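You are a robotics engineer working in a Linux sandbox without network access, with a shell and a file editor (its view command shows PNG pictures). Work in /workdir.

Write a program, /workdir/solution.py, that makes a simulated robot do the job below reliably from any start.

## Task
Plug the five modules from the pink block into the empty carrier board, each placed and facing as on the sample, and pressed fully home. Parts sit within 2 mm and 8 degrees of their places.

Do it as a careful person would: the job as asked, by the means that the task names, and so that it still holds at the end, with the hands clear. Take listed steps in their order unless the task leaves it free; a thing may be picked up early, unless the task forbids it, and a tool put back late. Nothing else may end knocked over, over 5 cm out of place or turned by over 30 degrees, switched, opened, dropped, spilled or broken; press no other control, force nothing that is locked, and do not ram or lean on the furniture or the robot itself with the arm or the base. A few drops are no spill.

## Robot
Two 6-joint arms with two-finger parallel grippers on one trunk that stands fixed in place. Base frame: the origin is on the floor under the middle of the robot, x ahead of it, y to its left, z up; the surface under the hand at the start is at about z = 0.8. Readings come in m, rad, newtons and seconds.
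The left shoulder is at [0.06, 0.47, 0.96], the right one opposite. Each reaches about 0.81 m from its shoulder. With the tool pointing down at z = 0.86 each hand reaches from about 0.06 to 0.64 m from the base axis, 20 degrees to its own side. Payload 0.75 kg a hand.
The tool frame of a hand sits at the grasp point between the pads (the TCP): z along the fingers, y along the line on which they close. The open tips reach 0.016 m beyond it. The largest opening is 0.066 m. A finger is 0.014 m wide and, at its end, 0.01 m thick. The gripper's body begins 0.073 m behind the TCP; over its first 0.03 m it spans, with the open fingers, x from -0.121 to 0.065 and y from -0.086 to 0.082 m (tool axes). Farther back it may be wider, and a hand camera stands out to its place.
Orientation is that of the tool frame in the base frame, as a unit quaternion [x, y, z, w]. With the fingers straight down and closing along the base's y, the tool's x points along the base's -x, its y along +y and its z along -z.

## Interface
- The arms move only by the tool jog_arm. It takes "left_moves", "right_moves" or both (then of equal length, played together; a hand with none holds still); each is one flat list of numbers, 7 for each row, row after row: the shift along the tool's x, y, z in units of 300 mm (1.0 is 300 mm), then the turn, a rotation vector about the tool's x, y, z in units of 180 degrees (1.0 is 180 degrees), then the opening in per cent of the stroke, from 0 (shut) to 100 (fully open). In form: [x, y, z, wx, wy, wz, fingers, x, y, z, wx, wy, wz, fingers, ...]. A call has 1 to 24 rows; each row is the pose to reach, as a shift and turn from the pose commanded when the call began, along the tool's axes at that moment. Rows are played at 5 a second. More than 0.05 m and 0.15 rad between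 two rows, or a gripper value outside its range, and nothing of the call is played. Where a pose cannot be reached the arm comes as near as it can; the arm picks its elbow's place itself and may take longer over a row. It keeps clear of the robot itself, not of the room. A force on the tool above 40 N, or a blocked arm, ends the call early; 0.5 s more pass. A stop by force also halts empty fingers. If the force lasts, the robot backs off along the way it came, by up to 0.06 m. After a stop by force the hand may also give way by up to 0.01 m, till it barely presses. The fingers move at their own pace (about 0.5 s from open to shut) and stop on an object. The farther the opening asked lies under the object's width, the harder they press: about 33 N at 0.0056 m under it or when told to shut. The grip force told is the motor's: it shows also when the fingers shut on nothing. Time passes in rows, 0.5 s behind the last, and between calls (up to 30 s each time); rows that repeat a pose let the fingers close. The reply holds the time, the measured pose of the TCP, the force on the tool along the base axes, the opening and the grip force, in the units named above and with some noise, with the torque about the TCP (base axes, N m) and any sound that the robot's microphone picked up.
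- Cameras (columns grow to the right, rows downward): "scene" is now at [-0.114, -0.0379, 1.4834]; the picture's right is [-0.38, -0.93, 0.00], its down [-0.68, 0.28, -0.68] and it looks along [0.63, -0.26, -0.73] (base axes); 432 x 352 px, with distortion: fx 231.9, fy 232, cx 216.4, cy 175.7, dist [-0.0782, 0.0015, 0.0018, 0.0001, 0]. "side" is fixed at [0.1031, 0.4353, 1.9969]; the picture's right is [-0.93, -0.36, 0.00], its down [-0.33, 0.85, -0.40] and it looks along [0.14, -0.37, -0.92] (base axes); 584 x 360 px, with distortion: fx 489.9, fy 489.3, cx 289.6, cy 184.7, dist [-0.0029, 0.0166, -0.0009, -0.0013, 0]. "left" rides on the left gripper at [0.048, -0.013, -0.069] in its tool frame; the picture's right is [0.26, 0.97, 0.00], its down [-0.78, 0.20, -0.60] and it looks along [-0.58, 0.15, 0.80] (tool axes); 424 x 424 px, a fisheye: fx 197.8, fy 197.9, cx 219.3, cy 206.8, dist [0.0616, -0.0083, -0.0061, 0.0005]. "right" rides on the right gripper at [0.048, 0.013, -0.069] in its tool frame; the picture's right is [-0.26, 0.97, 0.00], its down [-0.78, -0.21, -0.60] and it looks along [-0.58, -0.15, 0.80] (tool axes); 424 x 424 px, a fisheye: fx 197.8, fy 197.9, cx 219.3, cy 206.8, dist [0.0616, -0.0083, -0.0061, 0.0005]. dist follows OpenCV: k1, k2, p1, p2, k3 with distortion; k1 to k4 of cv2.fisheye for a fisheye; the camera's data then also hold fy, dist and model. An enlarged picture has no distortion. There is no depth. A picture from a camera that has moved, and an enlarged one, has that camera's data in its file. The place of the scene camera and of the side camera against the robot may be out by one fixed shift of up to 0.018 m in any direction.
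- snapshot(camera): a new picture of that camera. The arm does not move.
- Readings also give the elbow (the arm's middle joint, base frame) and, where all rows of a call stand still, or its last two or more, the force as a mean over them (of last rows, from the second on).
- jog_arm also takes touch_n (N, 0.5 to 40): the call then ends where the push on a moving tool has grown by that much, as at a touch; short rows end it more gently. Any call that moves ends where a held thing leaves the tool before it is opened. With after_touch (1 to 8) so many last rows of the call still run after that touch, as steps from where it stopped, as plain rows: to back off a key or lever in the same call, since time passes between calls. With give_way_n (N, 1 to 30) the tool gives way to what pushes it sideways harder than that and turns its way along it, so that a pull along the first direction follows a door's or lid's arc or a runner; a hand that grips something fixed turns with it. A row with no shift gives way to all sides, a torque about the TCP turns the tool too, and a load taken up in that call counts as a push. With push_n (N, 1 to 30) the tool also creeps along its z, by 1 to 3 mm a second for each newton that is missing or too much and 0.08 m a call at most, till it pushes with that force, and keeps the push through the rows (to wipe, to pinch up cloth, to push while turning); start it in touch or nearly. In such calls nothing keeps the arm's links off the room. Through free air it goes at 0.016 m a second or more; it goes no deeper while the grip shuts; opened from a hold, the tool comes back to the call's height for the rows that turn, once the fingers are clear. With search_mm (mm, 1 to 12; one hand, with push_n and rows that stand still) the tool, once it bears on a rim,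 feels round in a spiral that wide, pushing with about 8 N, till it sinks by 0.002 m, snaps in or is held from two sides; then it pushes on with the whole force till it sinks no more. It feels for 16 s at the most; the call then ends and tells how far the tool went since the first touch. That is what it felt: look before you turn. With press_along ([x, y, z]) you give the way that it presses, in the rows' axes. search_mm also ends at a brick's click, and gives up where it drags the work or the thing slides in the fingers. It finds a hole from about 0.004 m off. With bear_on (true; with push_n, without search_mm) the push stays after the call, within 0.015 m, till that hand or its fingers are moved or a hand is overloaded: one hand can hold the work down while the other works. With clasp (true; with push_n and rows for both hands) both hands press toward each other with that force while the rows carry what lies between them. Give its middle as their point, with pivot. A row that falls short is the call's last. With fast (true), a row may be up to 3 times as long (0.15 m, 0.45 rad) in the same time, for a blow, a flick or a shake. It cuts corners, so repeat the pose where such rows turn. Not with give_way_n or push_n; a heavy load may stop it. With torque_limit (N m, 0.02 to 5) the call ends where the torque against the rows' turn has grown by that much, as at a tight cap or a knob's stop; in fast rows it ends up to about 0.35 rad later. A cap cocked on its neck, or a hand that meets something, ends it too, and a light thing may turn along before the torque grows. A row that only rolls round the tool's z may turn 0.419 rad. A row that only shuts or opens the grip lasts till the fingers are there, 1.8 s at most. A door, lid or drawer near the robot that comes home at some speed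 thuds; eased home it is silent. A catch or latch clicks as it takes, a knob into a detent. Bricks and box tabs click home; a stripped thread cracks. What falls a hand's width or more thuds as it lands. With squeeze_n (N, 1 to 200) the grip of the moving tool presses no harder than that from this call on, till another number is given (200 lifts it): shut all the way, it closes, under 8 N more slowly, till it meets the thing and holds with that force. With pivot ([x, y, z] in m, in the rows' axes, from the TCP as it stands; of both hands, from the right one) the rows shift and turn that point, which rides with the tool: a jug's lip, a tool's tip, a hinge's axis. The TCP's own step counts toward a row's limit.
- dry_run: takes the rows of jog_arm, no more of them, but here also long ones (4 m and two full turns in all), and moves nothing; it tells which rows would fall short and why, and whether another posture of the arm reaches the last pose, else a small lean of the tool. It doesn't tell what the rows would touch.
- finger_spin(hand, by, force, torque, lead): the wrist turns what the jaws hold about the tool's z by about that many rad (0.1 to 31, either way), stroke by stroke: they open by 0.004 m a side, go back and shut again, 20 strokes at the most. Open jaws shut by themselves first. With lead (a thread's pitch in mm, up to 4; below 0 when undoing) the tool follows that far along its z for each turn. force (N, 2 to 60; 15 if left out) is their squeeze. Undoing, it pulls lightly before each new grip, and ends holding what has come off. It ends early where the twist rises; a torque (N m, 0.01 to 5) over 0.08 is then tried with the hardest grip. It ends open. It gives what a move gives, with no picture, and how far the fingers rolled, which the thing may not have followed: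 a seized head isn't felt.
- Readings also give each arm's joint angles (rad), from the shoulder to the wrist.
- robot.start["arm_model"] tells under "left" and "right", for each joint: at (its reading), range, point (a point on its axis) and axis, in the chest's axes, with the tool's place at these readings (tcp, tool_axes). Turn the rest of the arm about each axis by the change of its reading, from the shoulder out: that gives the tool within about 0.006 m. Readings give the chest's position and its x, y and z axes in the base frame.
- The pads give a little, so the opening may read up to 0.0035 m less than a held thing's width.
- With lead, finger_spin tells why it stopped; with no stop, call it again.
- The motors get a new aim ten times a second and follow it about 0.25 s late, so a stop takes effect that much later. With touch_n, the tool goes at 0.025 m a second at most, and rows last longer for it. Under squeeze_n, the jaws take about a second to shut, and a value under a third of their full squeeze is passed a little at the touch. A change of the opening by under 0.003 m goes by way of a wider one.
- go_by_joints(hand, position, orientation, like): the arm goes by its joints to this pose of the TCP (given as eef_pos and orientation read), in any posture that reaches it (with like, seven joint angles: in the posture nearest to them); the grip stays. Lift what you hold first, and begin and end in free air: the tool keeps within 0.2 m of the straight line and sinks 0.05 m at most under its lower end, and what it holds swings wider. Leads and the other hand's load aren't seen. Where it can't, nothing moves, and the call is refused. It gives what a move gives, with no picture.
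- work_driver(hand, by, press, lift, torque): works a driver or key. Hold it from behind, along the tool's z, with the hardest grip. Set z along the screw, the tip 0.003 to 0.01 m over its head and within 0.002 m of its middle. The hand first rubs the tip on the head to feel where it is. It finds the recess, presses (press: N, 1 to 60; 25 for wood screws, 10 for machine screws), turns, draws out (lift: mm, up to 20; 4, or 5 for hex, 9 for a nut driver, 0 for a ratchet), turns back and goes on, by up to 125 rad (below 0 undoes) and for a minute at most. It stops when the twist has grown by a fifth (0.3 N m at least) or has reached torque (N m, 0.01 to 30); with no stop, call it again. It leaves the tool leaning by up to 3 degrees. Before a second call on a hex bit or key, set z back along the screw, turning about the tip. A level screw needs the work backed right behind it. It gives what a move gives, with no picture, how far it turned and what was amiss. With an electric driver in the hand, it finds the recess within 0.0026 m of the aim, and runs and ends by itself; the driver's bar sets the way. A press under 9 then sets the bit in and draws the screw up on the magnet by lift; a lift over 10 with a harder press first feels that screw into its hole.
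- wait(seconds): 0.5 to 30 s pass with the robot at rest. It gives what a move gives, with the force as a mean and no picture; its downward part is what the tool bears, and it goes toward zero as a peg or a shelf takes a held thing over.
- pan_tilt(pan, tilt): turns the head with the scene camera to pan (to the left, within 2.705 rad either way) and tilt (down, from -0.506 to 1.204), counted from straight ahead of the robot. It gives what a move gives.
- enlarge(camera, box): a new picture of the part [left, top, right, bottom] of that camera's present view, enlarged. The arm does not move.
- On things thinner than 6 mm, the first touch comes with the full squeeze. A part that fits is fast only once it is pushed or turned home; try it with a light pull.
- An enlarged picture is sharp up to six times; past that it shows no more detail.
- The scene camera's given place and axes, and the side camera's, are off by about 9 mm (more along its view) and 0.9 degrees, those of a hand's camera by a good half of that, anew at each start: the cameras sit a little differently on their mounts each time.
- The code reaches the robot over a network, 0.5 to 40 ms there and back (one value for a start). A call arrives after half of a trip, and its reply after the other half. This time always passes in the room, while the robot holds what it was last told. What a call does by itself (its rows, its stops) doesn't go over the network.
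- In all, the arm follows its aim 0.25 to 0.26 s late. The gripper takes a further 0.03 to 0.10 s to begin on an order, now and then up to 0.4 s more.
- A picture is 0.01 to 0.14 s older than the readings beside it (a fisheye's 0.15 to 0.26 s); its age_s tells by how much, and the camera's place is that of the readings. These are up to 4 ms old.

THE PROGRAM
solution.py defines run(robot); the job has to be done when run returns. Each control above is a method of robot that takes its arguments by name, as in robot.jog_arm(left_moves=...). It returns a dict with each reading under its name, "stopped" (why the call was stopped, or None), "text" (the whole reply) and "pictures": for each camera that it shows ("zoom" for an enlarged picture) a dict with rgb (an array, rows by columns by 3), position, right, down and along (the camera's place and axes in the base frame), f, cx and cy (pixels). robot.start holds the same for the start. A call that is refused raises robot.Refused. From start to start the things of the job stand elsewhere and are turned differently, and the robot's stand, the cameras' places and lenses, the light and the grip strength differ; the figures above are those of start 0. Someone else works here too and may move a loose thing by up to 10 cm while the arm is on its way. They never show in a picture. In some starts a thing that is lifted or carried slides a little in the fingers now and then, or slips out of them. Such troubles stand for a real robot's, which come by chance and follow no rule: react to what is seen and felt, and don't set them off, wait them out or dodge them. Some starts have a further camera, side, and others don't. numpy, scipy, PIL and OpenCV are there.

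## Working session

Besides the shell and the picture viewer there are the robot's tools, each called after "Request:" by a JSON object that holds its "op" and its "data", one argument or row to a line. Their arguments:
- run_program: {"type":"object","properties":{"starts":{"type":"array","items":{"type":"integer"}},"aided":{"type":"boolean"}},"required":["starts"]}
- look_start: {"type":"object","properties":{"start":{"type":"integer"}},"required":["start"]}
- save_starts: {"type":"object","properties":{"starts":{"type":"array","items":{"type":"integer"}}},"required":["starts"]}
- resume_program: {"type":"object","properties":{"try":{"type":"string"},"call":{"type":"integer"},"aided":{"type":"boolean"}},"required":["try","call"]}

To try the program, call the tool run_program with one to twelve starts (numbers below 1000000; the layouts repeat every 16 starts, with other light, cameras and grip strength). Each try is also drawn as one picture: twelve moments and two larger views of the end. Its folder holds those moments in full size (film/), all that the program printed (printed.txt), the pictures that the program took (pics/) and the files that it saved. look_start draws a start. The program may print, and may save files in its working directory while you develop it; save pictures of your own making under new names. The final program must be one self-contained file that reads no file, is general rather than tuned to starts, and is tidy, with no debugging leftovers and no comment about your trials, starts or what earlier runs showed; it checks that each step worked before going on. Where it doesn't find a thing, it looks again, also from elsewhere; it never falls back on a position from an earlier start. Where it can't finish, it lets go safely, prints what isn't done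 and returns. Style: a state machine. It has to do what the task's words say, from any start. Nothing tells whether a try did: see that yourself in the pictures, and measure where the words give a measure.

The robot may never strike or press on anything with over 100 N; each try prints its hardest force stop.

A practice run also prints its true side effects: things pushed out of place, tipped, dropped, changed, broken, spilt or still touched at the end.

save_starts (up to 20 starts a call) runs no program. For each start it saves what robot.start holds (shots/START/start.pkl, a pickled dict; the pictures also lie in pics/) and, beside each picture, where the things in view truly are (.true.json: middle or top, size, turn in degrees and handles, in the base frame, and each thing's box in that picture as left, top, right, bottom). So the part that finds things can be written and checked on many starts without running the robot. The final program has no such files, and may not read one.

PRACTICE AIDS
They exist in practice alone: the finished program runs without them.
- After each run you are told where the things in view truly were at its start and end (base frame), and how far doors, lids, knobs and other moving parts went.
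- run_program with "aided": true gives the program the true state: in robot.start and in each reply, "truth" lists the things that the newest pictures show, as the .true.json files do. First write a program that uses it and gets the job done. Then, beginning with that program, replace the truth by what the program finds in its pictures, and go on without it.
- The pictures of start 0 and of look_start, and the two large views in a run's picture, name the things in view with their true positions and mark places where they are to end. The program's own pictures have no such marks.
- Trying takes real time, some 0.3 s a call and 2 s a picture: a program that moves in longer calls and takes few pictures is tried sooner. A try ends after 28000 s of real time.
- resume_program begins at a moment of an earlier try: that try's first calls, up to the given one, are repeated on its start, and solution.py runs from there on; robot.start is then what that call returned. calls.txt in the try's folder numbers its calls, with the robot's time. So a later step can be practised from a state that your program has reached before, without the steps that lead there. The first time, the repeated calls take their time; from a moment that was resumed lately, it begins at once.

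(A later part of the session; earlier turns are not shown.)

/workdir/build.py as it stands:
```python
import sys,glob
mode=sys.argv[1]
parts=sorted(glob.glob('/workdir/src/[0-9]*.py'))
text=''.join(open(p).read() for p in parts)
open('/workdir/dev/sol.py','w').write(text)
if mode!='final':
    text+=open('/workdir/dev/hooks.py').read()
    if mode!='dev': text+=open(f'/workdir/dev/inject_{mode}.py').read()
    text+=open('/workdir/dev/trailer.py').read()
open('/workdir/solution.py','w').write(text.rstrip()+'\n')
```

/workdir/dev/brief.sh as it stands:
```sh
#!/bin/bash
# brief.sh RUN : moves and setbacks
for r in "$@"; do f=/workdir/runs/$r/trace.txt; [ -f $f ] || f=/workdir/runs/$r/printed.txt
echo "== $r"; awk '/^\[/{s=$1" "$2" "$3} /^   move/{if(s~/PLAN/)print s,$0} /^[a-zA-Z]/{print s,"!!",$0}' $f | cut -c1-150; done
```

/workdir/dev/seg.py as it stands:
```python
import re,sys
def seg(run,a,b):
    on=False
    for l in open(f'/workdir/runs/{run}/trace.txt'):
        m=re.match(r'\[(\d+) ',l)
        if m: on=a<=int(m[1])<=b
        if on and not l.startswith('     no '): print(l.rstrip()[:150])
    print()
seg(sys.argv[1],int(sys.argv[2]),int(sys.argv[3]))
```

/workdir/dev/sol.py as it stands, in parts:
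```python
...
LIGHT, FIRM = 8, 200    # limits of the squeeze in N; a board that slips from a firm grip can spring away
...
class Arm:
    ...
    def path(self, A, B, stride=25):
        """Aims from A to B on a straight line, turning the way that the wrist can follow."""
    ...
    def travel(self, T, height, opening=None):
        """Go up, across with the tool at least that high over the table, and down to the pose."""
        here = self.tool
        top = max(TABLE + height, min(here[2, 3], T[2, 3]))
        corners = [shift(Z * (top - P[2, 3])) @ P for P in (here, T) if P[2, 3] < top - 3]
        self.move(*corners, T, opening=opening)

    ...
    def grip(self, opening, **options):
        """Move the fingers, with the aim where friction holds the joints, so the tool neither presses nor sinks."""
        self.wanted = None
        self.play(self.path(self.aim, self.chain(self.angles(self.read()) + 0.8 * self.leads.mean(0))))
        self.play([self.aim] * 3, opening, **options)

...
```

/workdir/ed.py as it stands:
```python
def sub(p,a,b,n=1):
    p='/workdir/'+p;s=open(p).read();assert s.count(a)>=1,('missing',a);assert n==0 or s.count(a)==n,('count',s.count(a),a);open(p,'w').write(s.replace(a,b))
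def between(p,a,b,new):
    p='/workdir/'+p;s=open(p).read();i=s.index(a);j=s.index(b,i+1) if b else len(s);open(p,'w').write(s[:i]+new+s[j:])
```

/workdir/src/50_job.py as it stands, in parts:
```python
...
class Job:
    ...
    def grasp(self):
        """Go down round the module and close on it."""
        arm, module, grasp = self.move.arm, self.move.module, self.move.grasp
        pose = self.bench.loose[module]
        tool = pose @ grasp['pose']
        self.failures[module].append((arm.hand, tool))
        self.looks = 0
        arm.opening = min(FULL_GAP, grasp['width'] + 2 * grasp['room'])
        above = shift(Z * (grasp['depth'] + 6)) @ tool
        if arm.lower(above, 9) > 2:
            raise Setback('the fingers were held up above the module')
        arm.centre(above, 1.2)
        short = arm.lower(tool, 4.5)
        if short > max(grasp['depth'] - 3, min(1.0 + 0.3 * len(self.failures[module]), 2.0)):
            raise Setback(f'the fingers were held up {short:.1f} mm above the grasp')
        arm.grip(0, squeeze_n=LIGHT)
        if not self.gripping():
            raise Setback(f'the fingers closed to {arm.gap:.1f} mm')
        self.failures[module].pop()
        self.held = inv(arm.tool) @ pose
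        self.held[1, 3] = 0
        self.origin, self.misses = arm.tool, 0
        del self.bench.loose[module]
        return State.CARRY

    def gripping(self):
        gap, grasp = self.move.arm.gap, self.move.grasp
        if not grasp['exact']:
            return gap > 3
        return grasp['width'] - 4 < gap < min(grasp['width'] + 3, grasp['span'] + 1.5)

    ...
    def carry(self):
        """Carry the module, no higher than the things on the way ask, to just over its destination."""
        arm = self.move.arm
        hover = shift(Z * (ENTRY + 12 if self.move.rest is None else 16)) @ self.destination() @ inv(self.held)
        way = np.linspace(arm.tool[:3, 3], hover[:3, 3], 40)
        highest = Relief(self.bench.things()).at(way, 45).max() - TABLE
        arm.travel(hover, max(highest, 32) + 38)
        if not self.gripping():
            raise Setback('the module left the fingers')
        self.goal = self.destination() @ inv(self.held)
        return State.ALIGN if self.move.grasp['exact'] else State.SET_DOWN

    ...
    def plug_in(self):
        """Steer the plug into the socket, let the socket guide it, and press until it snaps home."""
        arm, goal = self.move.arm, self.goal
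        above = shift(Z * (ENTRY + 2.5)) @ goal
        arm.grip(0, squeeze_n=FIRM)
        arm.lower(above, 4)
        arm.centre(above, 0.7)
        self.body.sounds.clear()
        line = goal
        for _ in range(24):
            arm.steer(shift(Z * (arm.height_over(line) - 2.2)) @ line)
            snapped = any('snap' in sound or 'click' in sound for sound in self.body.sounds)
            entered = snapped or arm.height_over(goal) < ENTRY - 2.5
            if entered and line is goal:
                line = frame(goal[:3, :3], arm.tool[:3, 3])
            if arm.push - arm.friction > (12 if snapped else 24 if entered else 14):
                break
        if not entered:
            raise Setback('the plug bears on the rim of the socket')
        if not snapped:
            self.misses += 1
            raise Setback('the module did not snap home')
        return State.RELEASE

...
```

View /workdir/v/t.png

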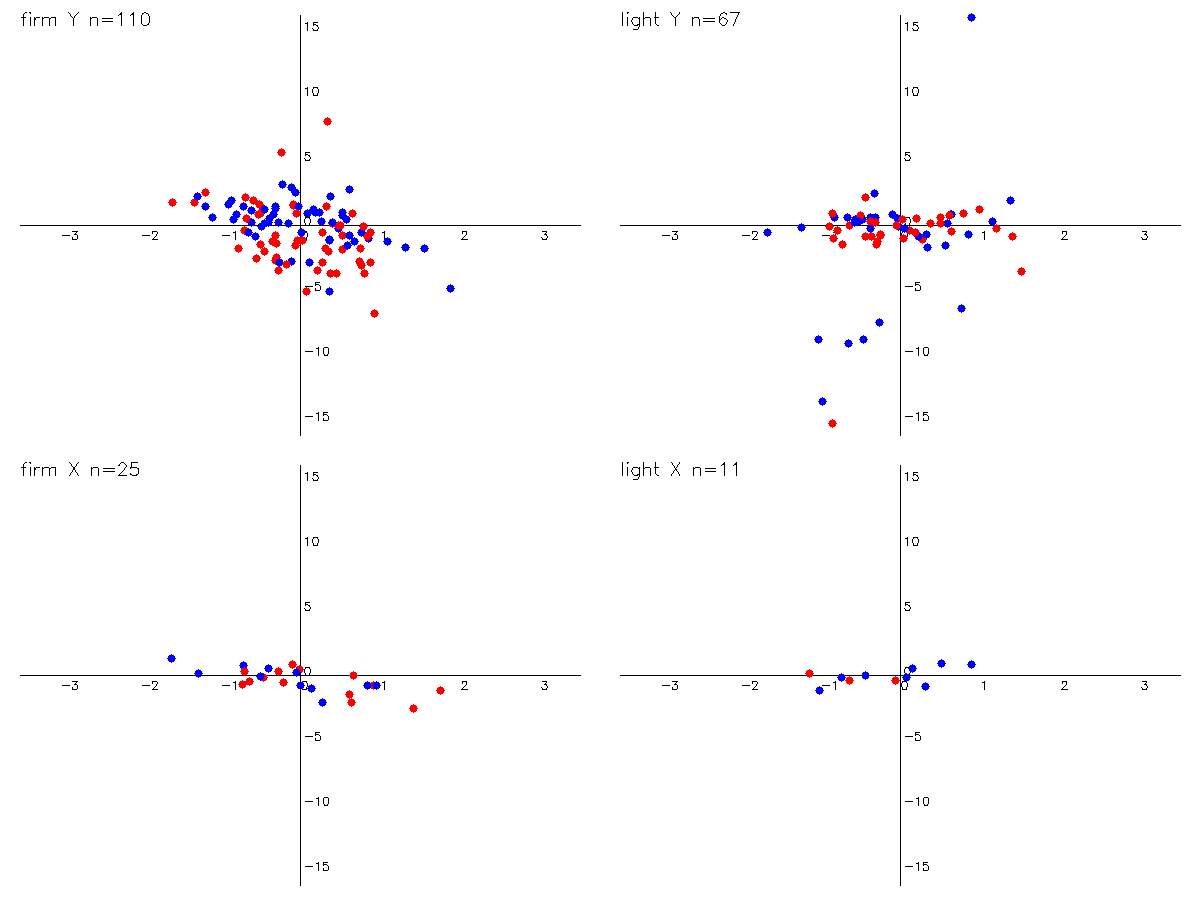

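```bash
cd /workdir/dev; cat > /tmp/e.py <<'E'
import sys; sys.path[:0]=['/workdir','/workdir/dev']
from ed import *
sub('src/50_job.py',"""        arm.grip(0, squeeze_n=LIGHT)
        if not self.gripping():""","""        arm.grip(0, squeeze_n=FIRM)
        if not self.gripping():""")
sub('src/50_job.py',"""        arm.travel(hover, max(highest, 32) + 38)
""","""        arm.grip(0, squeeze_n=LIGHT)
        arm.travel(hover, max(highest, 32) + 38)
""")
E
python3 /tmp/e.py; cd ..; python3 build.py dev; grep -n squeeze src/*
```

```text
src/30_arm.py:7:LIGHT, FIRM = 8, 200    # limits of the squeeze in N; a board that slips from a firm grip can spring away
src/50_job.py:333:        arm.grip(0, squeeze_n=FIRM)
src/50_job.py:360:        arm.grip(0, squeeze_n=LIGHT)
src/50_job.py:413:        arm.grip(0, squeeze_n=FIRM)
src/50_job.py:445:        arm.grip(0, squeeze_n=LIGHT)
```

Request:
{"op": "run_program", "data": {
  "starts": [310009,330004,33,64,75,78,67,38,29,50],
  "aided": true
}}

```text
start 310009: the program ran to its end; ended at 546 s after 378 calls; force stops 0; side effects: none; picture: runs/032_start310009/film.png
truly, at the start (base frame, m): purple controller module middle [0.542, -0.017, 0.808], turned -6.0 degrees; green radio module middle [0.521, -0.139, 0.808], turned 162.0 degrees; red thumbstick module middle [0.317, 0.018, 0.812], turned 19.0 degrees; blue screen module middle [0.336, -0.075, 0.807], turned 110.0 degrees; yellow keypad module middle [0.554, 0.071, 0.81], turned 61.0 degrees; pink antistatic block middle [0.428, -0.066, 0.804], turned -90.0 degrees; white trackball middle [0.525, -0.214, 0.818], turned -62.0 degrees; black parts tray middle [0.525, -0.214, 0.808], turned -62.0 degrees; flux brush middle [0.6, 0.0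, 0.808], turned -90.0 degrees; small green lead board middle [0.68, -0.15, 0.804], turned -90.0 degrees
truly, at the end (base frame, m): purple controller module middle [0.453, 0.112, 0.82], turned -90.0 degrees; green radio module middle [0.453, 0.05, 0.82], turned -89.0 degrees; red thumbstick module middle [0.405, 0.135, 0.832], turned -90.0 degrees; blue screen module middle [0.405, 0.09, 0.82], turned -90.0 degrees; yellow keypad module middle [0.405, 0.045, 0.823], turned -90.0 degrees; direction pad middle [0.637, -0.537, 0.827], turned to 0.0 degrees (shut 0.0, open 5.0); white trackball middle [0.525, -0.214, 0.818], turned -62.0 degrees; black parts tray middle [0.525, -0.214, 0.808], turned -62.0 degrees; gamepad front shell middle [0.636, -0.556, 0.814], turned -90.0 degrees; thumbstick cap middle [0.714, -0.52, 0.811], turned -90.0 degrees
truly, parts that move: direction pad turns from 0 (shut) to 5 (open) degrees: 0 at the start, 0 to 0 on the way, 0 at the end
approach (radio): the module is not where it was
All five modules are plugged in as on the sample.
wall 507 cpu 69 pictures 51

start 330004: the program ran to its end; ended at 770 s after 570 calls; force stops 0; side effects: none; picture: runs/032_start330004/film.png
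truly, at the start (base frame, m): purple controller module middle [0.408, -0.205, 0.808], turned -64.0 degrees; green radio module middle [0.555, -0.16, 0.808], turned -1.0 degrees; red thumbstick module middle [0.589, 0.053, 0.819], turned -80.0 degrees; blue screen module middle [0.378, -0.027, 0.807], turned -146.0 degrees; yellow keypad module middle [0.597, -0.043, 0.81], turned 32.0 degrees; white trackball middle [0.492, -0.22, 0.818], turned -108.0 degrees; black parts tray middle [0.492, -0.22, 0.808], turned -108.0 degrees; pink antistatic block middle [0.478, -0.066, 0.804], turned -90.0 degrees; flux brush middle [0.65, 0.0, 0.808], turned -90.0 degrees
truly, at the end (base frame, m): purple controller module middle [0.503, 0.112, 0.82], turned -90.0 degrees; green radio module middle [0.503, 0.05, 0.82], turned -89.0 degrees; red thumbstick module middle [0.455, 0.135, 0.832], turned -89.0 degrees; blue screen module middle [0.455, 0.09, 0.82], turned -90.0 degrees; yellow keypad module middle [0.455, 0.045, 0.823], turned -90.0 degrees; white trackball middle [0.492, -0.22, 0.818], turned -108.0 degrees; black parts tray middle [0.492, -0.22, 0.808], turned -108.0 degrees; direction pad middle [0.686, -0.537, 0.827], turned to 0.0 degrees (shut 0.0, open 5.0); gamepad front shell middle [0.686, -0.556, 0.814], turned -90.0 degrees
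truly, parts that move: direction pad turns from 0 (shut) to 5 (open) degrees: 0 at the start, 0 to 0 on the way, 0 at the end
plug_in (radio): the module did not snap home
carry (thumbstick): the right arm stopped: stopped in row 16 (right hand): the held thing left the tool; the commanded pose is now the measured one
All five modules are plugged in as on the sample.
wall 657 cpu 109 pictures 77

start 33: the program ran to its end; ended at 341 s after 280 calls; force stops 0; side effects: none; picture: runs/032_start33/film.png
truly, at the start (base frame, m): purple controller module middle [0.457, 0.095, 0.808], turned -111.0 degrees; green radio module middle [0.233, -0.005, 0.808], turned -76.0 degrees; red thumbstick module middle [0.243, -0.087, 0.819], turned 114.0 degrees; blue screen module middle [0.243, 0.091, 0.807], turned -107.0 degrees; yellow keypad module middle [0.355, 0.107, 0.809], turned 131.0 degrees; white trackball middle [0.35, -0.136, 0.818], turned -68.0 degrees; black parts tray middle [0.35, -0.136, 0.808], turned -68.0 degrees; pink antistatic block middle [0.328, 0.034, 0.804], turned -90.0 degrees; flux brush middle [0.5, 0.1, 0.808], turned -90.0 degrees; bench cloth middle [0.573, 0.338, 0.801]; sponge middle [0.6, 0.12, 0.816]; small green lead board middle [0.58, -0.05, 0.804], turned -90.0 degrees; solder reel middle [0.647, -0.18, 0.813], turned -90.0 degrees; iron cord middle [0.75, 0.123, 0.806]; soldering iron middle [0.73, -0.05, 0.828], turned -90.0 degrees; iron rest middle [0.73, -0.068, 0.82], turned -90.0 degrees
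truly, at the end (base frame, m): purple controller module middle [0.353, 0.212, 0.82], turned -90.0 degrees; green radio module middle [0.353, 0.15, 0.82], turned -90.0 degrees; red thumbstick module middle [0.305, 0.235, 0.832], turned -90.0 degrees; blue screen module middle [0.305, 0.19, 0.82], turned -90.0 degrees; yellow keypad module middle [0.305, 0.145, 0.823], turned -90.0 degrees; direction pad middle [0.536, -0.437, 0.827], turned to 0.0 degrees (shut 0.0, open 5.0); gamepad front shell middle [0.536, -0.456, 0.814], turned -90.0 degrees; left rear paddle middle [0.525, -0.573, 0.83], slid to -0.0 (shut 0.0, open 0.001); gamepad back shell middle [0.525, -0.613, 0.821], turned -90.0 degrees; right rear paddle middle [0.525, -0.654, 0.83], slid to -0.0 (shut 0.0, open 0.001); bench cloth middle [0.573, 0.338, 0.801]; thumbstick cap middle [0.614, -0.42, 0.811], turned -90.0 degrees; clear sensor lens middle [0.622, -0.444, 0.806], turned -90.0 degrees; green circuit board middle [0.622, -0.51, 0.803], turned -90.0 degrees; grid mat middle [0.627, -0.5, 0.801], turned -90.0 degrees; right shoulder bumper middle [0.602, -0.587, 0.809], turned -90.0 degrees
truly, parts that move: direction pad turns from 0 (shut) to 5 (open) degrees: 0 at the start, 0 to 0 on the way, 0 at the end; right rear paddle slides from 0 (shut) to 1 (open) mm: -0 at the start, -0 to -0 on the way, -0 at the end; left rear paddle slides from 0 (shut) to 1 (open) mm: -0 at the start, -0 to -0 on the way, -0 at the end
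grasp (screen): the fingers were held up 1.4 mm above the grasp
All five modules are plugged in as on the sample.
wall 326 cpu 30 pictures 46

start 64: the program ran to its end; ended at 425 s after 299 calls; force stops 0; side effects: none; picture: runs/032_start64/film.png
truly, at the start (base frame, m): purple controller module middle [0.34, -0.213, 0.808], turned -92.0 degrees; green radio module middle [0.286, -0.076, 0.808], turned 161.0 degrees; red thumbstick module middle [0.411, -0.169, 0.819], turned 124.0 degrees; blue screen module middle [0.292, -0.011, 0.807], turned -132.0 degrees; yellow keypad module middle [0.487, -0.026, 0.81], turned -149.0 degrees; white trackball middle [0.413, -0.242, 0.818], turned -110.0 degrees; black parts tray middle [0.413, -0.242, 0.808], turned -110.0 degrees; pink antistatic block middle [0.378, -0.066, 0.804], turned -90.0 degrees; flux brush middle [0.55, 0.0, 0.808], turned -90.0 degrees; small green lead board middle [0.63, -0.15, 0.804], turned -90.0 degrees; solder reel middle [0.697, -0.28, 0.813], turned -90.0 degrees; sponge middle [0.65, 0.02, 0.816]
truly, at the end (base frame, m): purple controller module middle [0.403, 0.112, 0.82], turned -90.0 degrees; green radio module middle [0.403, 0.05, 0.82], turned -90.0 degrees; red thumbstick module middle [0.355, 0.135, 0.832], turned -90.0 degrees; blue screen module middle [0.355, 0.09, 0.82], turned -90.0 degrees; yellow keypad module middle [0.355, 0.045, 0.823], turned -90.0 degrees; white trackball middle [0.413, -0.242, 0.818], turned -110.0 degrees; black parts tray middle [0.413, -0.242, 0.808], turned -110.0 degrees; direction pad middle [0.587, -0.537, 0.827], turned to 0.0 degrees (shut 0.0, open 5.0); gamepad front shell middle [0.586, -0.556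, 0.814], turned -90.0 degrees; thumbstick cap middle [0.664, -0.52, 0.811], turned -90.0 degrees; gamepad back shell middle [0.575, -0.713, 0.821], turned -90.0 degrees; bench cloth middle [0.623, 0.238, 0.801]; pink antistatic block middle [0.375, -0.064, 0.804], turned -90.0 degrees
truly, parts that move: direction pad turns from 0 (shut) to 5 (open) degrees: 0 at the start, 0 to 0 on the way, 0 at the end; right rear paddle slides from 0 (shut) to 1 (open) mm: -0 at the start, -0 to -0 on the way, -0 at the end
All five modules are plugged in as on the sample.
wall 398 cpu 54 pictures 45

start 75: the program ran to its end; ended at 294 s after 232 calls; force stops 0; side effects: none; picture: runs/032_start75/film.png
truly, at the start (base frame, m): purple controller module middle [0.444, -0.04, 0.808], turned 104.0 degrees; green radio module middle [0.384, 0.138, 0.808], turned 88.0 degrees; red thumbstick module middle [0.592, 0.031, 0.819], turned -163.0 degrees; blue screen module middle [0.372, -0.015, 0.807], turned 10.0 degrees; yellow keypad module middle [0.401, -0.108, 0.81], turned -46.0 degrees; pink antistatic block middle [0.478, 0.034, 0.804], turned -90.0 degrees; flux brush middle [0.65, 0.1, 0.808], turned -90.0 degrees; white trackball middle [0.603, -0.102, 0.818], turned -72.0 degrees; black parts tray middle [0.603, -0.102, 0.808], turned -72.0 degrees
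truly, at the end (base frame, m): purple controller module middle [0.503, 0.212, 0.82], turned -90.0 degrees; green radio module middle [0.503, 0.149, 0.82], turned -90.0 degrees; red thumbstick module middle [0.455, 0.235, 0.832], turned -89.0 degrees; blue screen module middle [0.455, 0.19, 0.82], turned -90.0 degrees; yellow keypad module middle [0.455, 0.145, 0.823], turned -90.0 degrees; direction pad middle [0.686, -0.437, 0.827], turned to 0.0 degrees (shut 0.0, open 5.0); gamepad front shell middle [0.686, -0.456, 0.814], turned -90.0 degrees; gamepad back shell middle [0.675, -0.613, 0.821], turned -90.0 degrees
truly, parts that move: direction pad turns from 0 (shut) to 5 (open) degrees: 0 at the start, 0 to 0 on the way, 0 at the end
All five modules are plugged in as on the sample.
wall 304 cpu 23 pictures 38

start 78: the program ran to its end; ended at 464 s after 353 calls; force stops 0; side effects: none; picture: runs/032_start78/film.png
truly, at the start (base frame, m): purple controller module middle [0.424, -0.168, 0.808], turned -153.0 degrees; green radio module middle [0.336, 0.022, 0.808], turned -68.0 degrees; red thumbstick module middle [0.435, -0.007, 0.819], turned -167.0 degrees; blue screen module middle [0.547, -0.045, 0.807], turned 4.0 degrees; yellow keypad module middle [0.55, 0.059, 0.81], turned -81.0 degrees; pink antistatic block middle [0.428, -0.066, 0.804], turned -90.0 degrees; white trackball middle [0.544, -0.171, 0.818], turned -93.0 degrees; black parts tray middle [0.544, -0.171, 0.808], turned -93.0 degrees; flux brush middle [0.6, 0.0, 0.808], turned -90.0 degrees; small green lead board middle [0.68, -0.15, 0.804], turned -90.0 degrees; sponge middle [0.7, 0.02, 0.816]
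truly, at the end (base frame, m): purple controller module middle [0.453, 0.112, 0.82], turned -90.0 degrees; green radio module middle [0.453, 0.05, 0.82], turned -90.0 degrees; red thumbstick module middle [0.405, 0.135, 0.832], turned -90.0 degrees; blue screen module middle [0.405, 0.09, 0.82], turned -91.0 degrees; yellow keypad module middle [0.405, 0.045, 0.823], turned -90.0 degrees; direction pad middle [0.637, -0.537, 0.827], turned to 0.0 degrees (shut 0.0, open 5.0); gamepad front shell middle [0.636, -0.556, 0.814], turned -90.0 degrees; white trackball middle [0.544, -0.171, 0.818], turned -93.0 degrees; black parts tray middle [0.544, -0.171, 0.808], turned -93.0 degrees
truly, parts that move: direction pad turns from 0 (shut) to 5 (open) degrees: 0 at the start, 0 to 0 on the way, 0 at the end
All five modules are plugged in as on the sample.
wall 417 cpu 47 pictures 48

start 67: the program ran to its end; ended at 1220 s after 605 calls; force stops 0; side effects: proto thumbstick on the floor; proto rack was pushed out of place; picture: runs/032_start67/film.png
truly, at the start (base frame, m): purple controller module middle [0.495, -0.103, 0.808], turned 170.0 degrees; green radio module middle [0.501, -0.178, 0.808], turned -15.0 degrees; red thumbstick module middle [0.321, -0.274, 0.819], turned -164.0 degrees; blue screen module middle [0.45, -0.046, 0.807], turned -92.0 degrees; yellow keypad module middle [0.377, -0.342, 0.81], turned -99.0 degrees; white trackball middle [0.452, -0.319, 0.818], turned -56.0 degrees; black parts tray middle [0.452, -0.319, 0.808], turned -56.0 degrees; pink antistatic block middle [0.378, -0.166, 0.804], turned -90.0 degrees; small green lead board middle [0.63, -0.25, 0.804], turned -90.0 degrees; flux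 brush middle [0.55, -0.1, 0.808], turned -90.0 degrees; solder reel middle [0.697, -0.38, 0.813], turned -90.0 degrees
truly, at the end (base frame, m): purple controller module middle [0.403, 0.012, 0.82], turned -90.0 degrees; green radio module middle [0.403, -0.05, 0.82], turned -90.0 degrees; red thumbstick module middle [0.121, -0.445, 0.016], turned 26.0 degrees; blue screen module middle [0.267, -0.303, 0.816], turned 62.0 degrees; yellow keypad module middle [0.355, -0.055, 0.823], turned -90.0 degrees; white trackball middle [0.452, -0.319, 0.818], turned -56.0 degrees; black parts tray middle [0.452, -0.319, 0.808], turned -56.0 degrees; pink antistatic block middle [0.296, -0.276, 0.804], turned -66.0 degrees; direction pad middle [0.586, -0.637, 0.827], turned to 0.0 degrees (shut 0.0, open 5.0); gamepad front shell middle [0.586, -0.656, 0.814], turned -90.0 degrees; thumbstick cap middle [0.664, -0.62, 0.811], turned -90.0 degrees; small green lead board middle [0.63, -0.25, 0.804], turned -90.0 degrees; solder reel middle [0.697, -0.38, 0.813], turned -90.0 degrees
truly, parts that move: direction pad turns from 0 (shut) to 5 (open) degrees: 0 at the start, 0 to 0 on the way, 0 at the end; left rear paddle slides from 0 (shut) to 1 (open) mm: -0 at the start, -0 to -0 on the way, -0 at the end; tip heat dial turns from 0 (shut) to 180 (open) degrees: 0 at the start, 0 to 0 on the way, 0 at the end
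grasp (screen): the fingers were held up 8.5 mm above the grasp
inspect (screen): the module is not where it was
grasp (thumbstick): the fingers closed to 0.0 mm
grasp (thumbstick): the fingers closed to 16.8 mm
search: the thumbstick module is not to be seen
grasp (screen): the fingers closed to 0.0 mm
search: the thumbstick module is not to be seen
approach (screen): the module is not where it was
grasp (screen): the fingers closed to 0.0 mm
grasp (screen): the fingers closed to 0.0 mm
grasp (screen): the fingers closed to 0.3 mm
grasp (screen): the fingers closed to 0.1 mm
align (screen): the pink block does not show under the module
align (screen): the pink block does not show under the module
Not plugged in: screen, thumbstick.
wall 1114 cpu 367 pictures 129

start 38: the program ran to its end; ended at 465 s after 330 calls; force stops 0; side effects: none; picture: runs/032_start38/film.png
truly, at the start (base frame, m): purple controller module middle [0.448, -0.308, 0.808], turned 129.0 degrees; green radio module middle [0.422, -0.228, 0.808], turned -34.0 degrees; red thumbstick module middle [0.545, -0.13, 0.819], turned 31.0 degrees; blue screen module middle [0.321, -0.154, 0.807], turned 96.0 degrees; yellow keypad module middle [0.509, 0.07, 0.81], turned 155.0 degrees; white trackball middle [0.531, -0.289, 0.818], turned -77.0 degrees; black parts tray middle [0.531, -0.289, 0.808], turned -77.0 degrees; pink antistatic block middle [0.428, -0.166, 0.804], turned -90.0 degrees; flux brush middle [0.6, -0.1, 0.808], turned -90.0 degrees; small green lead board middle [0.68, -0.25, 0.804], turned -90.0 degrees
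truly, at the end (base frame, m): purple controller module middle [0.453, 0.012, 0.82], turned -89.0 degrees; green radio module middle [0.453, -0.05, 0.82], turned -90.0 degrees; red thumbstick module middle [0.405, 0.035, 0.832], turned -90.0 degrees; blue screen module middle [0.405, -0.01, 0.82], turned -90.0 degrees; yellow keypad module middle [0.405, -0.055, 0.823], turned -90.0 degrees; white trackball middle [0.531, -0.289, 0.818], turned -77.0 degrees; black parts tray middle [0.531, -0.289, 0.808], turned -77.0 degrees; pink antistatic block middle [0.427, -0.168, 0.804], turned -91.0 degrees; direction pad middle [0.637, -0.637, 0.827], turned to 0.0 degrees (shut 0.0, open 5.0); gamepad front shell middle [0.636, -0.656, 0.814], turned -90.0 degrees
truly, parts that move: direction pad turns from 0 (shut) to 5 (open) degrees: 0 at the start, 0 to 0 on the way, 0 at the end
approach (keypad): the module is not where it was
All five modules are plugged in as on the sample.
wall 421 cpu 72 pictures 52

start 29: the program ran to its end; ended at 380 s after 317 calls; force stops 0; side effects: none; picture: runs/032_start29/film.png
truly, at the start (base frame, m): purple controller module middle [0.543, 0.229, 0.808], turned 68.0 degrees; green radio module middle [0.327, 0.03, 0.808], turned 109.0 degrees; red thumbstick module middle [0.559, -0.019, 0.819], turned -178.0 degrees; blue screen module middle [0.446, 0.048, 0.807], turned -159.0 degrees; yellow keypad module middle [0.481, -0.118, 0.81], turned -163.0 degrees; pink antistatic block middle [0.444, -0.016, 0.804], turned -91.0 degrees; white trackball middle [0.554, -0.123, 0.818], turned -105.0 degrees; black parts tray middle [0.554, -0.123, 0.808], turned -105.0 degrees; flux brush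 middle [0.6, 0.05, 0.808], turned -90.0 degrees; bench cloth middle [0.673, 0.288, 0.801]; small green lead board middle [0.68, -0.1, 0.804], turned -90.0 degrees; sponge middle [0.7, 0.07, 0.816]
truly, at the end (base frame, m): purple controller module middle [0.453, 0.162, 0.82], turned -90.0 degrees; green radio module middle [0.453, 0.1, 0.82], turned -90.0 degrees; red thumbstick module middle [0.405, 0.185, 0.832], turned -90.0 degrees; blue screen module middle [0.405, 0.14, 0.82], turned -90.0 degrees; yellow keypad module middle [0.405, 0.094, 0.823], turned -90.0 degrees; direction pad middle [0.637, -0.487, 0.827], turned to 0.0 degrees (shut 0.0, open 5.0); gamepad front shell middle [0.636, -0.506, 0.814], turned -90.0 degrees; gamepad back shell middle [0.625, -0.663, 0.821], turned -90.0 degrees; bench cloth middle [0.673, 0.288, 0.801]
truly, parts that move: direction pad turns from 0 (shut) to 5 (open) degrees: 0 at the start, 0 to 0 on the way, 0 at the end
All five modules are plugged in as on the sample.
wall 379 cpu 32 pictures 41

start 50: the program ran to its end; ended at 373 s after 291 calls; force stops 0; side effects: none; picture: runs/032_start50/film.png
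truly, at the start (base frame, m): purple controller module middle [0.502, -0.06, 0.808], turned 23.0 degrees; green radio module middle [0.284, 0.072, 0.808], turned -50.0 degrees; red thumbstick module middle [0.37, -0.151, 0.819], turned -140.0 degrees; blue screen module middle [0.431, 0.093, 0.811], turned -154.0 degrees; yellow keypad module middle [0.307, -0.144, 0.81], turned -42.0 degrees; white trackball middle [0.505, -0.125, 0.818], turned -89.0 degrees; black parts tray middle [0.505, -0.125, 0.808], turned -89.0 degrees; pink antistatic block middle [0.378, -0.016, 0.804], turned -90.0 degrees; flux brush middle [0.55, 0.05, 0.808], turned -90.0 degrees; small green lead board middle [0.63, -0.1, 0.804], turned -90.0 degrees; solder reel middle [0.697, -0.23, 0.813], turned -90.0 degrees; sponge middle [0.65, 0.07, 0.816]; bench cloth middle [0.623, 0.288, 0.801]; direction pad middle [0.586, -0.487, 0.827], turned to 0.0 degrees (shut 0.0, open 5.0); gamepad front shell middle [0.586, -0.506, 0.814], turned -90.0 degrees
truly, at the end (base frame, m): purple controller module middle [0.403, 0.162, 0.82], turned -90.0 degrees; green radio module middle [0.403, 0.1, 0.82], turned -90.0 degrees; red thumbstick module middle [0.355, 0.185, 0.832], turned -90.0 degrees; blue screen module middle [0.355, 0.14, 0.82], turned -90.0 degrees; yellow keypad module middle [0.355, 0.095, 0.823], turned -90.0 degrees; direction pad middle [0.586, -0.487, 0.827], turned to 0.0 degrees (shut 0.0, open 5.0); gamepad front shell middle [0.586, -0.506, 0.814], turned -90.0 degrees; gamepad back shell middle [0.575, -0.663, 0.821], turned -90.0 degrees; bench cloth middle [0.623, 0.288, 0.801]; thumbstick cap middle [0.664, -0.47, 0.811], turned -90.0 degrees; green circuit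 board middle [0.672, -0.56, 0.803], turned -90.0 degrees; grid mat middle [0.677, -0.55, 0.801], turned -90.0 degrees; white trackball middle [0.505, -0.125, 0.818], turned -89.0 degrees
truly, parts that move: direction pad turns from 0 (shut) to 5 (open) degrees: 0 at the start, 0 to 0 on the way, 0 at the end; right rear paddle slides from 0 (shut) to 1 (open) mm: -0 at the start, -0 to -0 on the way, -0 at the end
All five modules are plugged in as on the sample.
wall 356 cpu 43 pictures 42
```

```bash
cd /workdir; bash dev/brief.sh 032_start67; python3 dev/seg.py 032_start67 40 120 | cut -c1-130 | head -150
```

```text
== 032_start67
[54 t96] PLAN    move blue RY c1.9 g0.0 d5.5 6/0.79>6/1.01 
[56 t113] GRASP !! grasp (screen): the fingers were held up 8.5 mm above the grasp
[68 t126] PLAN    move green RY c0.0 g0.0 d5.5 0/1.02>0/0.91 
[109 t172] PLAN    move purple RY c0.8 g0.0 d5.5 11/0.94>12/0.80 
[154 t230] PLAN    move yellow RY c0.0 g0.0 d5.5 0/1.95>0/1.13 
[191 t270] PLAN    move blue RX c12.5 g1.0 d5.5 -2/0.55>34/1.82 REST1
[233 t321] INSPECT !! inspect (screen): the module is not where it was
[239 t331] PLAN    move red RY c1.0 g0.0 d5.5 -12/2.15>-12/0.87 
[241 t341] GRASP !! grasp (thumbstick): the fingers closed to 0.0 mm
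[269 t368] PLAN    move red RX c4.4 g1.0 d5.5 -20/2.04>18/0.82 
[271 t382] GRASP !! grasp (thumbstick): the fingers closed to 16.8 mm
[292 t403] SEARCH !! search: the thumbstick module is not to be seen
[359 t607] PLAN    move blue RYplug c40.1 g0.0 d5.5 0/1.69>1/1.52 REST178
[362 t628] GRASP !! grasp (screen): the fingers closed to 0.0 mm
[378 t653] SEARCH !! search: the thumbstick module is not to be seen
[445 t861] PLAN    move blue RYplug c40.1 g0.0 d5.5 -1/1.74>1/1.52 REST178
[448 t881] APPROACH !! approach (screen): the module is not where it was
[456 t904] PLAN    move blue RYplug c40.1 g0.0 d5.5 -1/1.75>1/1.48 REST178
[461 t933] GRASP !! grasp (screen): the fingers closed to 0.0 mm
[482 t965] PLAN    move blue RYplug c40.1 g0.0 d5.5 1/1.78>1/1.53 REST178
[484 t978] PLAN    move blue RXplug c42.8 g1.0 d5.5 -7/1.76>-4/1.54 REST178
[486 t998] GRASP !! grasp (screen): the fingers closed to 0.0 mm
[503 t1027] PLAN    move blue RYplug c40.2 g0.0 d5.5 4/1.97>1/1.49 REST178
[505 t1041] GRASP !! grasp (screen): the fingers closed to 0.3 mm
[527 t1073] PLAN    move blue RYplug c40.2 g0.0 d5.5 -3/1.95>1/1.49 REST178
[529 t1086] GRASP !! grasp (screen): the fingers closed to 0.1 mm
[546 t1114] PLAN    move blue RYplug c40.9 g0.0 d5.5 -12/2.10>-12/1.64 REST178
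[570 t1166] ALIGN !! align (screen): the pink block does not show under the module
[575 t1172] ALIGN !! align (screen): the pink block does not show under the module
[602 t1209] CHECK !! Not plugged in: screen, thumbstick.
[602 t1209] CHECK !! wall 1114 cpu 367 pictures 129
[42 t74] READ_SAMPLE
     fit rest sample e0.88 c0.72 d0.21 [373.  168.4 812.1] yaw -90.3 tilt 0.2
     fit rest sample e0.82 c0.55 d0.20 [373.3 167.8 812.6] yaw -90.4 tilt 0.2
    [0.0, 0.0, 0.0, 0.0, 0.0]
[48 t88] SEARCH
     fit follow_block block e1.00 c0.00 d0.78 [ 374.8 -158.1  809.4] yaw -90.2 tilt 0.1
     fit identify purple e0.99 c0.71 d6.93 [492.9 -95.5 812.4] yaw 169.7 tilt 0.0
     fit identify green e0.98 c0.64 d8.53 [ 489.7 -168.5  821.6] yaw -15.2 tilt 0.0
     fit identify blue e0.92 c0.73 d5.36 [448.9 -38.1 811.7] yaw -92.4 tilt 0.0
     fit identify yellow e0.74 c0.60 d9.44 [342.6 -45.7 823.1] yaw -95.0 tilt 167.1
     fit identify yellow e0.97 c0.47 d8.91 [ 382.9 -342.2  799. ] yaw -100.5 tilt 0.0
     fit identify red e0.94 c0.59 d5.58 [ 328.6 -274.   795.1] yaw -164.5 tilt 0.0
     fit identify yellow e0.79 c0.59 d8.56 [338.2 -45.  829.1] yaw -86.1 tilt 167.1
     fit identify yellow e0.98 c0.65 d5.83 [ 381.1 -341.   801.5] yaw -100.2 tilt 0.0
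[54 t96] PLAN
   move blue RY c1.9 g0.0 d5.5 6/0.79>6/1.01
[54 t96] APPROACH blue
     fit identify blue e0.88 c0.84 d0.22 [446.7 -38.7 810.1] yaw -92.6 tilt 0.0
     fit follow_block block e0.00 c0.00 d99.00 [ 374.8 -158.1  809. ] yaw -90.2 tilt 0.0
   move blue RY c2.8 g1.0 d5.5 6/0.81>6/1.01
[56 t113] GRASP blue
        [-0.7  0.4 21.2] 5.8
        [-1.5 -0.1 12.8] 5.1
        [-2.  -0.9  9.6] 2.8
        [-1.2 -0.5  8.8] 4.5
        [-1.  -0.5  8.8] 5.1
        [-0.2 -0.   8.6] 13.8
        [-0.   0.1  8.5] 15.7
grasp (screen): the fingers were held up 8.5 mm above the grasp
[63 t118] RECOVER blue
[65 t121] SEARCH
     fit follow_block block e1.00 c0.00 d0.78 [ 374.8 -158.1  809.4] yaw -90.2 tilt 0.1
     fit identify blue e0.93 c0.63 d6.31 [462.5 -38.9 805.8] yaw -92.0 tilt 38.6
[68 t126] PLAN
   move green RY c0.0 g0.0 d5.5 0/1.02>0/0.91
[68 t126] APPROACH green
     fit identify green e0.95 c0.75 d0.33 [ 499.3 -171.6  810.2] yaw -15.6 tilt 0.0
     fit follow_block block e1.00 c0.00 d5.05 [ 375.6 -158.1  809. ] yaw -90.3 tilt 0.0
   move green RY c0.0 g0.0 d5.5 0/1.02>0/0.91
[70 t138] GRASP green
        [-0.2 -2.5 20. ] 4.8
        [-0.4  0.4 11.5] 5.4
        [-0.5 -0.4  6.2] 4.5
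        [0.1 0.7 3.1] 4.2
        [-0.7  0.2 -0.7] 4.3
   grip -1.1 mm 33.1 N
   gap -1.1000000000000014 held [-0.9  0.  -1.4 -0.1 -0.1  0.3]
[77 t144] CARRY green
   grip -0.8 mm 9.2 N
[80 t150] ALIGN green
     fit fit_held green e0.95 c0.00 d0.73 [399.3 -42.7 843.6] yaw -90.2 tilt 3.5
     fit align board e0.98 c0.00 d0.16 [372.1  -2.1 810.7] yaw -90.5 tilt 0.1
   held [-0.6  0.1 -3.5  3.2  0.7  0.5] goal [-0.5 -0.7 -1.4 -0.   0.1 -0.3]
[81 t150] PLUG_IN green
        [-1.6 -0.3  8.3] 1.4
        [-0.6  1.2  8.5] 2.5
        [-0.4  1.3  8.4] 3.2
        [1.5 0.1 8.7] 0.2
        [ 1.5 -0.   8.6] -0.5
        [ 1.5 -0.4  8.4] -0.6
        [ 1.3 -0.5  8.3] 0.6
        [ 1.3 -0.5  8. ] 3.3
        [ 1.5 -0.1  7.4] 4.1
        [1.3 0.1 6.5] 4.7
        [1.1 0.1 5.2] 4.9
        [1.3 0.2 4.4] 10.0
        [1.2 0.2 4.3] 7.1
        [1.3 0.2 4.2] 7.3
        [1.3 0.1 2.8] 9.2
        [1.4 0.3 0.8] 10.3 snap
        [1.5 0.4 0.6] 13.8
        [1.5 0.4 0.5] 14.6
        [1.5 0.3 0.4] 15.3
        [1.5 0.3 0.4] 15.7
        [1.6 0.4 0.3] 20.9
   grip -1.4 mm 33.1 N
[105 t169] RELEASE green
[108 t172] INSPECT green
     fit sits_home board e0.97 c0.00 d0.17 [372.   -2.6 812.2] yaw -90.3 tilt 0.2
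     fit sits_home green e0.99 c0.00 d0.67 [400.4 -43.3 824.1] yaw -90.4 tilt 0.8
     sits_home green True
[109 t172] PLAN green
   move purple RY c0.8 g0.0 d5.5 11/0.94>12/0.80
[109 t172] APPROACH purple
     fit identify purple e0.95 c0.70 d0.27 [492.4 -96.2 809.8] yaw 169.9 tilt 0.0
     fit follow_block block e1.00 c0.00 d0.98 [ 376.  -158.3  809. ] yaw -90.4 tilt 0.0
   move purple RY c0.8 g0.0 d5.5 11/0.95>12/0.80
[112 t187] GRASP purple
        [ 0.8 -2.2 23.6] 5.6
        [ 1.  -0.4 14.3] 6.0
        [-0.2 -0.5 11.1] 5.3
        [-0.  -0.3  5.9] 5.5
        [-0.6  0.4  1.9] 5.3
        [-0.9  0.4 -1. ] 5.3
   grip -1.1 mm 33.1 N
   gap -1.1000000000000014 held [ 1.4  0.  -1.7  0.1 -0.1  0.1]
[120 t194] CARRY purple
   grip -0.6 mm 8.9 N
```

View /workdir/runs/032_start67/film.png

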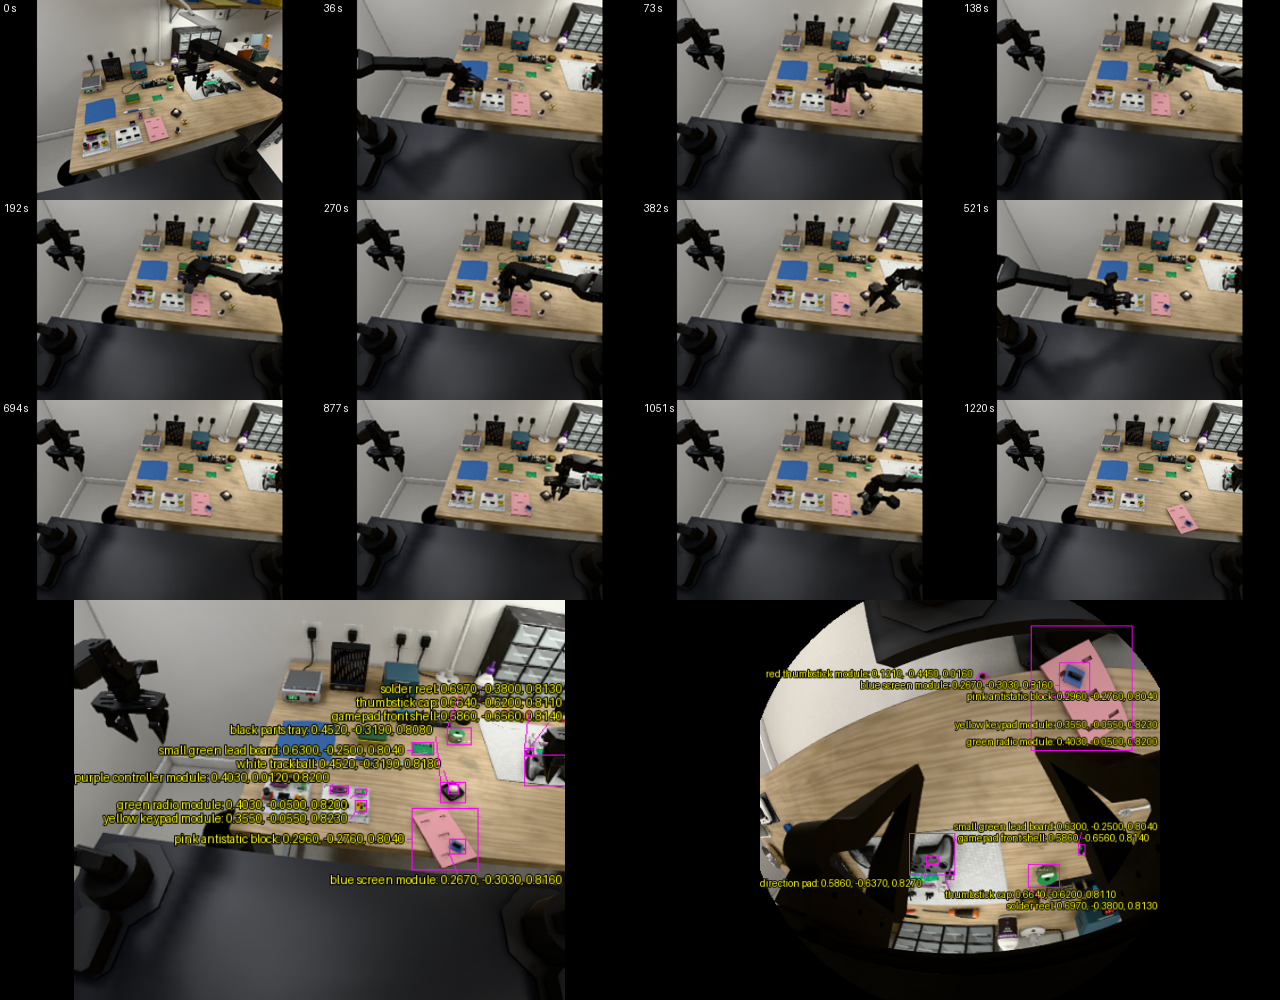

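```bash
cd /workdir; python3 dev/seg.py 032_start67 191 292 | cut -c1-130 | head -170
```

```text
[191 t270] PLAN yellow
   move blue RX c12.5 g1.0 d5.5 -2/0.55>34/1.82 REST1
[191 t270] APPROACH blue
     fit identify blue e0.99 c0.82 d0.35 [456.7 -38.5 808.2] yaw -92.5 tilt 38.4
     fit follow_block block e0.00 c0.00 d99.00 [ 376.  -158.3  809. ] yaw -90.4 tilt 0.0
   move blue RX c13.0 g1.0 d5.5 3/0.68>40/1.85 REST1
[194 t284] GRASP blue
        [-1.9  0.2 16.7] 1.8
        [-2.3 -0.3  8.9] 2.7
        [-2.6 -1.1  5.4] 1.4
        [-0.7 -1.4  4. ] 1.4
        [-0.1 -1.2  4.1] 1.9
        [ 0.1 -1.1  4. ] 2.7
        [2.  0.9 2.8] 4.3
        [2.3 1.4 1.8] 6.1
        [ 1.3  0.6 -0. ] 2.0
   grip -1.5 mm 32.7 N
   gap -1.5 held [-1.4 -0.   0.9 -0.1 -0.2 -0. ]
[206 t298] CARRY blue
   grip -0.6 mm 8.4 N
[209 t302] ALIGN blue
     fit fit_held blue e0.99 c0.00 d0.39 [ 356.6 -130.6  842. ] yaw -90.8 tilt 4.9
     fit follow_block block e0.90 c0.00 d0.19 [ 377.2 -159.   807.5] yaw -90.6 tilt 0.1
   held [ 1.4 -0.1 -0.8  0.1 -3.6  0.4] goal [-1.3  0.6  0.  -0.  -0.   0.2]
[210 t302] SET_DOWN blue
        [ 0.6 -3.1 18.7] 5.5
        [ 0.7 -2.6 18.9] 3.9
        [ 0.6 -2.7 18.8] 5.1
        [ 0.5 -2.7 18.6] 3.7
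        [-0.1 -2.5 17.8] 4.3
        [-0.1 -2.5 17.7] 4.8
        [-0.1 -2.4 17.6] 4.4
        [-0.2 -2.4 17.5] 4.8
        [-0.2 -2.4 17.5] 4.4
        [-0.2 -2.3 17.4] 2.9
        [-0.4 -2.3 17.3] 4.1
        [-0.2 -2.3 17.4] 3.4
        [-0.2 -2.3 17.4] 5.1
        [-0.2 -2.2 17.3] 3.7
        [-0.2 -2.2 17.3] 4.2
        [-0.2 -2.1 17.3] 3.6
        [-0.2 -2.1 17.2] 4.0
        [-0.3 -2.  17.2] 4.5
        [-0.3 -2.  17.1] 3.7
[230 t318] RELEASE blue
[233 t321] INSPECT blue
inspect (screen): the module is not where it was
[234 t321] RECOVER blue
[235 t324] SEARCH
     fit follow_block block e0.99 c0.00 d0.80 [ 374.8 -158.   809.5] yaw -90.2 tilt 0.1
     fit identify blue e1.00 c0.71 d5.19 [ 350.7 -188.8  814.4] yaw 111.0 tilt 179.2
[239 t331] PLAN
   move red RY c1.0 g0.0 d5.5 -12/2.15>-12/0.87
[239 t331] APPROACH red
     fit identify red e0.90 c0.76 d0.41 [ 318.8 -265.   810.2] yaw -164.3 tilt 0.0
     fit follow_block block e0.94 c0.00 d0.87 [ 376.  -157.6  809. ] yaw -90.4 tilt 0.0
   move red RY c0.9 g0.0 d5.5 -11/2.15>-12/0.87
[241 t341] GRASP red
        [  1.    3.2 101. ] 6.7
        [-1.3  2.4 93.9] 6.9
        [-1.3  0.9 86.4] 7.4
        [-2.1  0.8 78.6] 7.8
        [-3.6 -0.8 70.6] 7.7
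        [-2.5 -1.1 62.1] 6.6
        [-3.8 -2.2 53.3] 7.5
        [-3.9 -2.1 44.6] 6.9
        [-3.6 -1.7 35.4] 7.1
        [-4.1 -1.8 25.6] 7.6
        [-5.2 -2.  14.6] 6.8
        [-4.1 -1.   9.8] 6.0
        [-4.7 -0.8  7.1] 6.2
        [-4.1 -0.3  5.1] 5.0
        [-3.8  0.1  3. ] 4.1
        [-1.3  0.4  2.5] 5.0
        [-0.7 -0.3  1.7] 3.1
        [-1.3 -0.2 -0.6] 4.0
grasp (thumbstick): the fingers closed to 0.0 mm
[262 t360] RECOVER red
[266 t365] SEARCH
     fit follow_block block e0.99 c0.00 d0.80 [ 374.8 -158.   809.6] yaw -90.2 tilt 0.1
     fit identify red e0.98 c0.72 d6.67 [ 324.1 -278.6  803.3] yaw -156.1 tilt 38.2
[269 t368] PLAN
   move red RX c4.4 g1.0 d5.5 -20/2.04>18/0.82
[269 t368] APPROACH red
     fit identify red e0.89 c0.79 d0.41 [ 321.1 -271.8  810.3] yaw -153.8 tilt 39.2
     fit follow_block block e1.00 c0.00 d1.14 [ 376.5 -155.   809.1] yaw -90.6 tilt 0.0
   move red RX c4.5 g1.0 d5.5 -21/2.04>18/0.82
[271 t382] GRASP red
        [ 4.4 -3.8 75.2] 5.1
        [ 3.3 -1.5 67.5] 6.1
        [-0.1 -2.1 59.8] 5.9
        [-1.6 -3.1 50. ] 5.5
        [-1.4 -4.2 39.9] 6.1
        [-1.3 -4.6 30.4] 6.8
        [-2.1 -5.4 20. ] 5.9
        [-1.1 -6.3  9.7] 6.5
        [-1.2 -4.6  7. ] 6.7
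        [-2.5 -4.   4.2] 3.6
        [-0.4 -2.2  3.1] 5.6
        [-1.5 -2.   0.2] 2.8
        [-2.2 -1.7 -1.2] 3.2
        [-0.8 -0.4 -1.5] 7.0
grasp (thumbstick): the fingers closed to 16.8 mm
[288 t398] RECOVER red
[292 t403] SEARCH
     fit follow_block block e0.99 c0.00 d0.79 [ 374.8 -158.1  809.5] yaw -90.3 tilt 0.1
search: the thumbstick module is not to be seen
```

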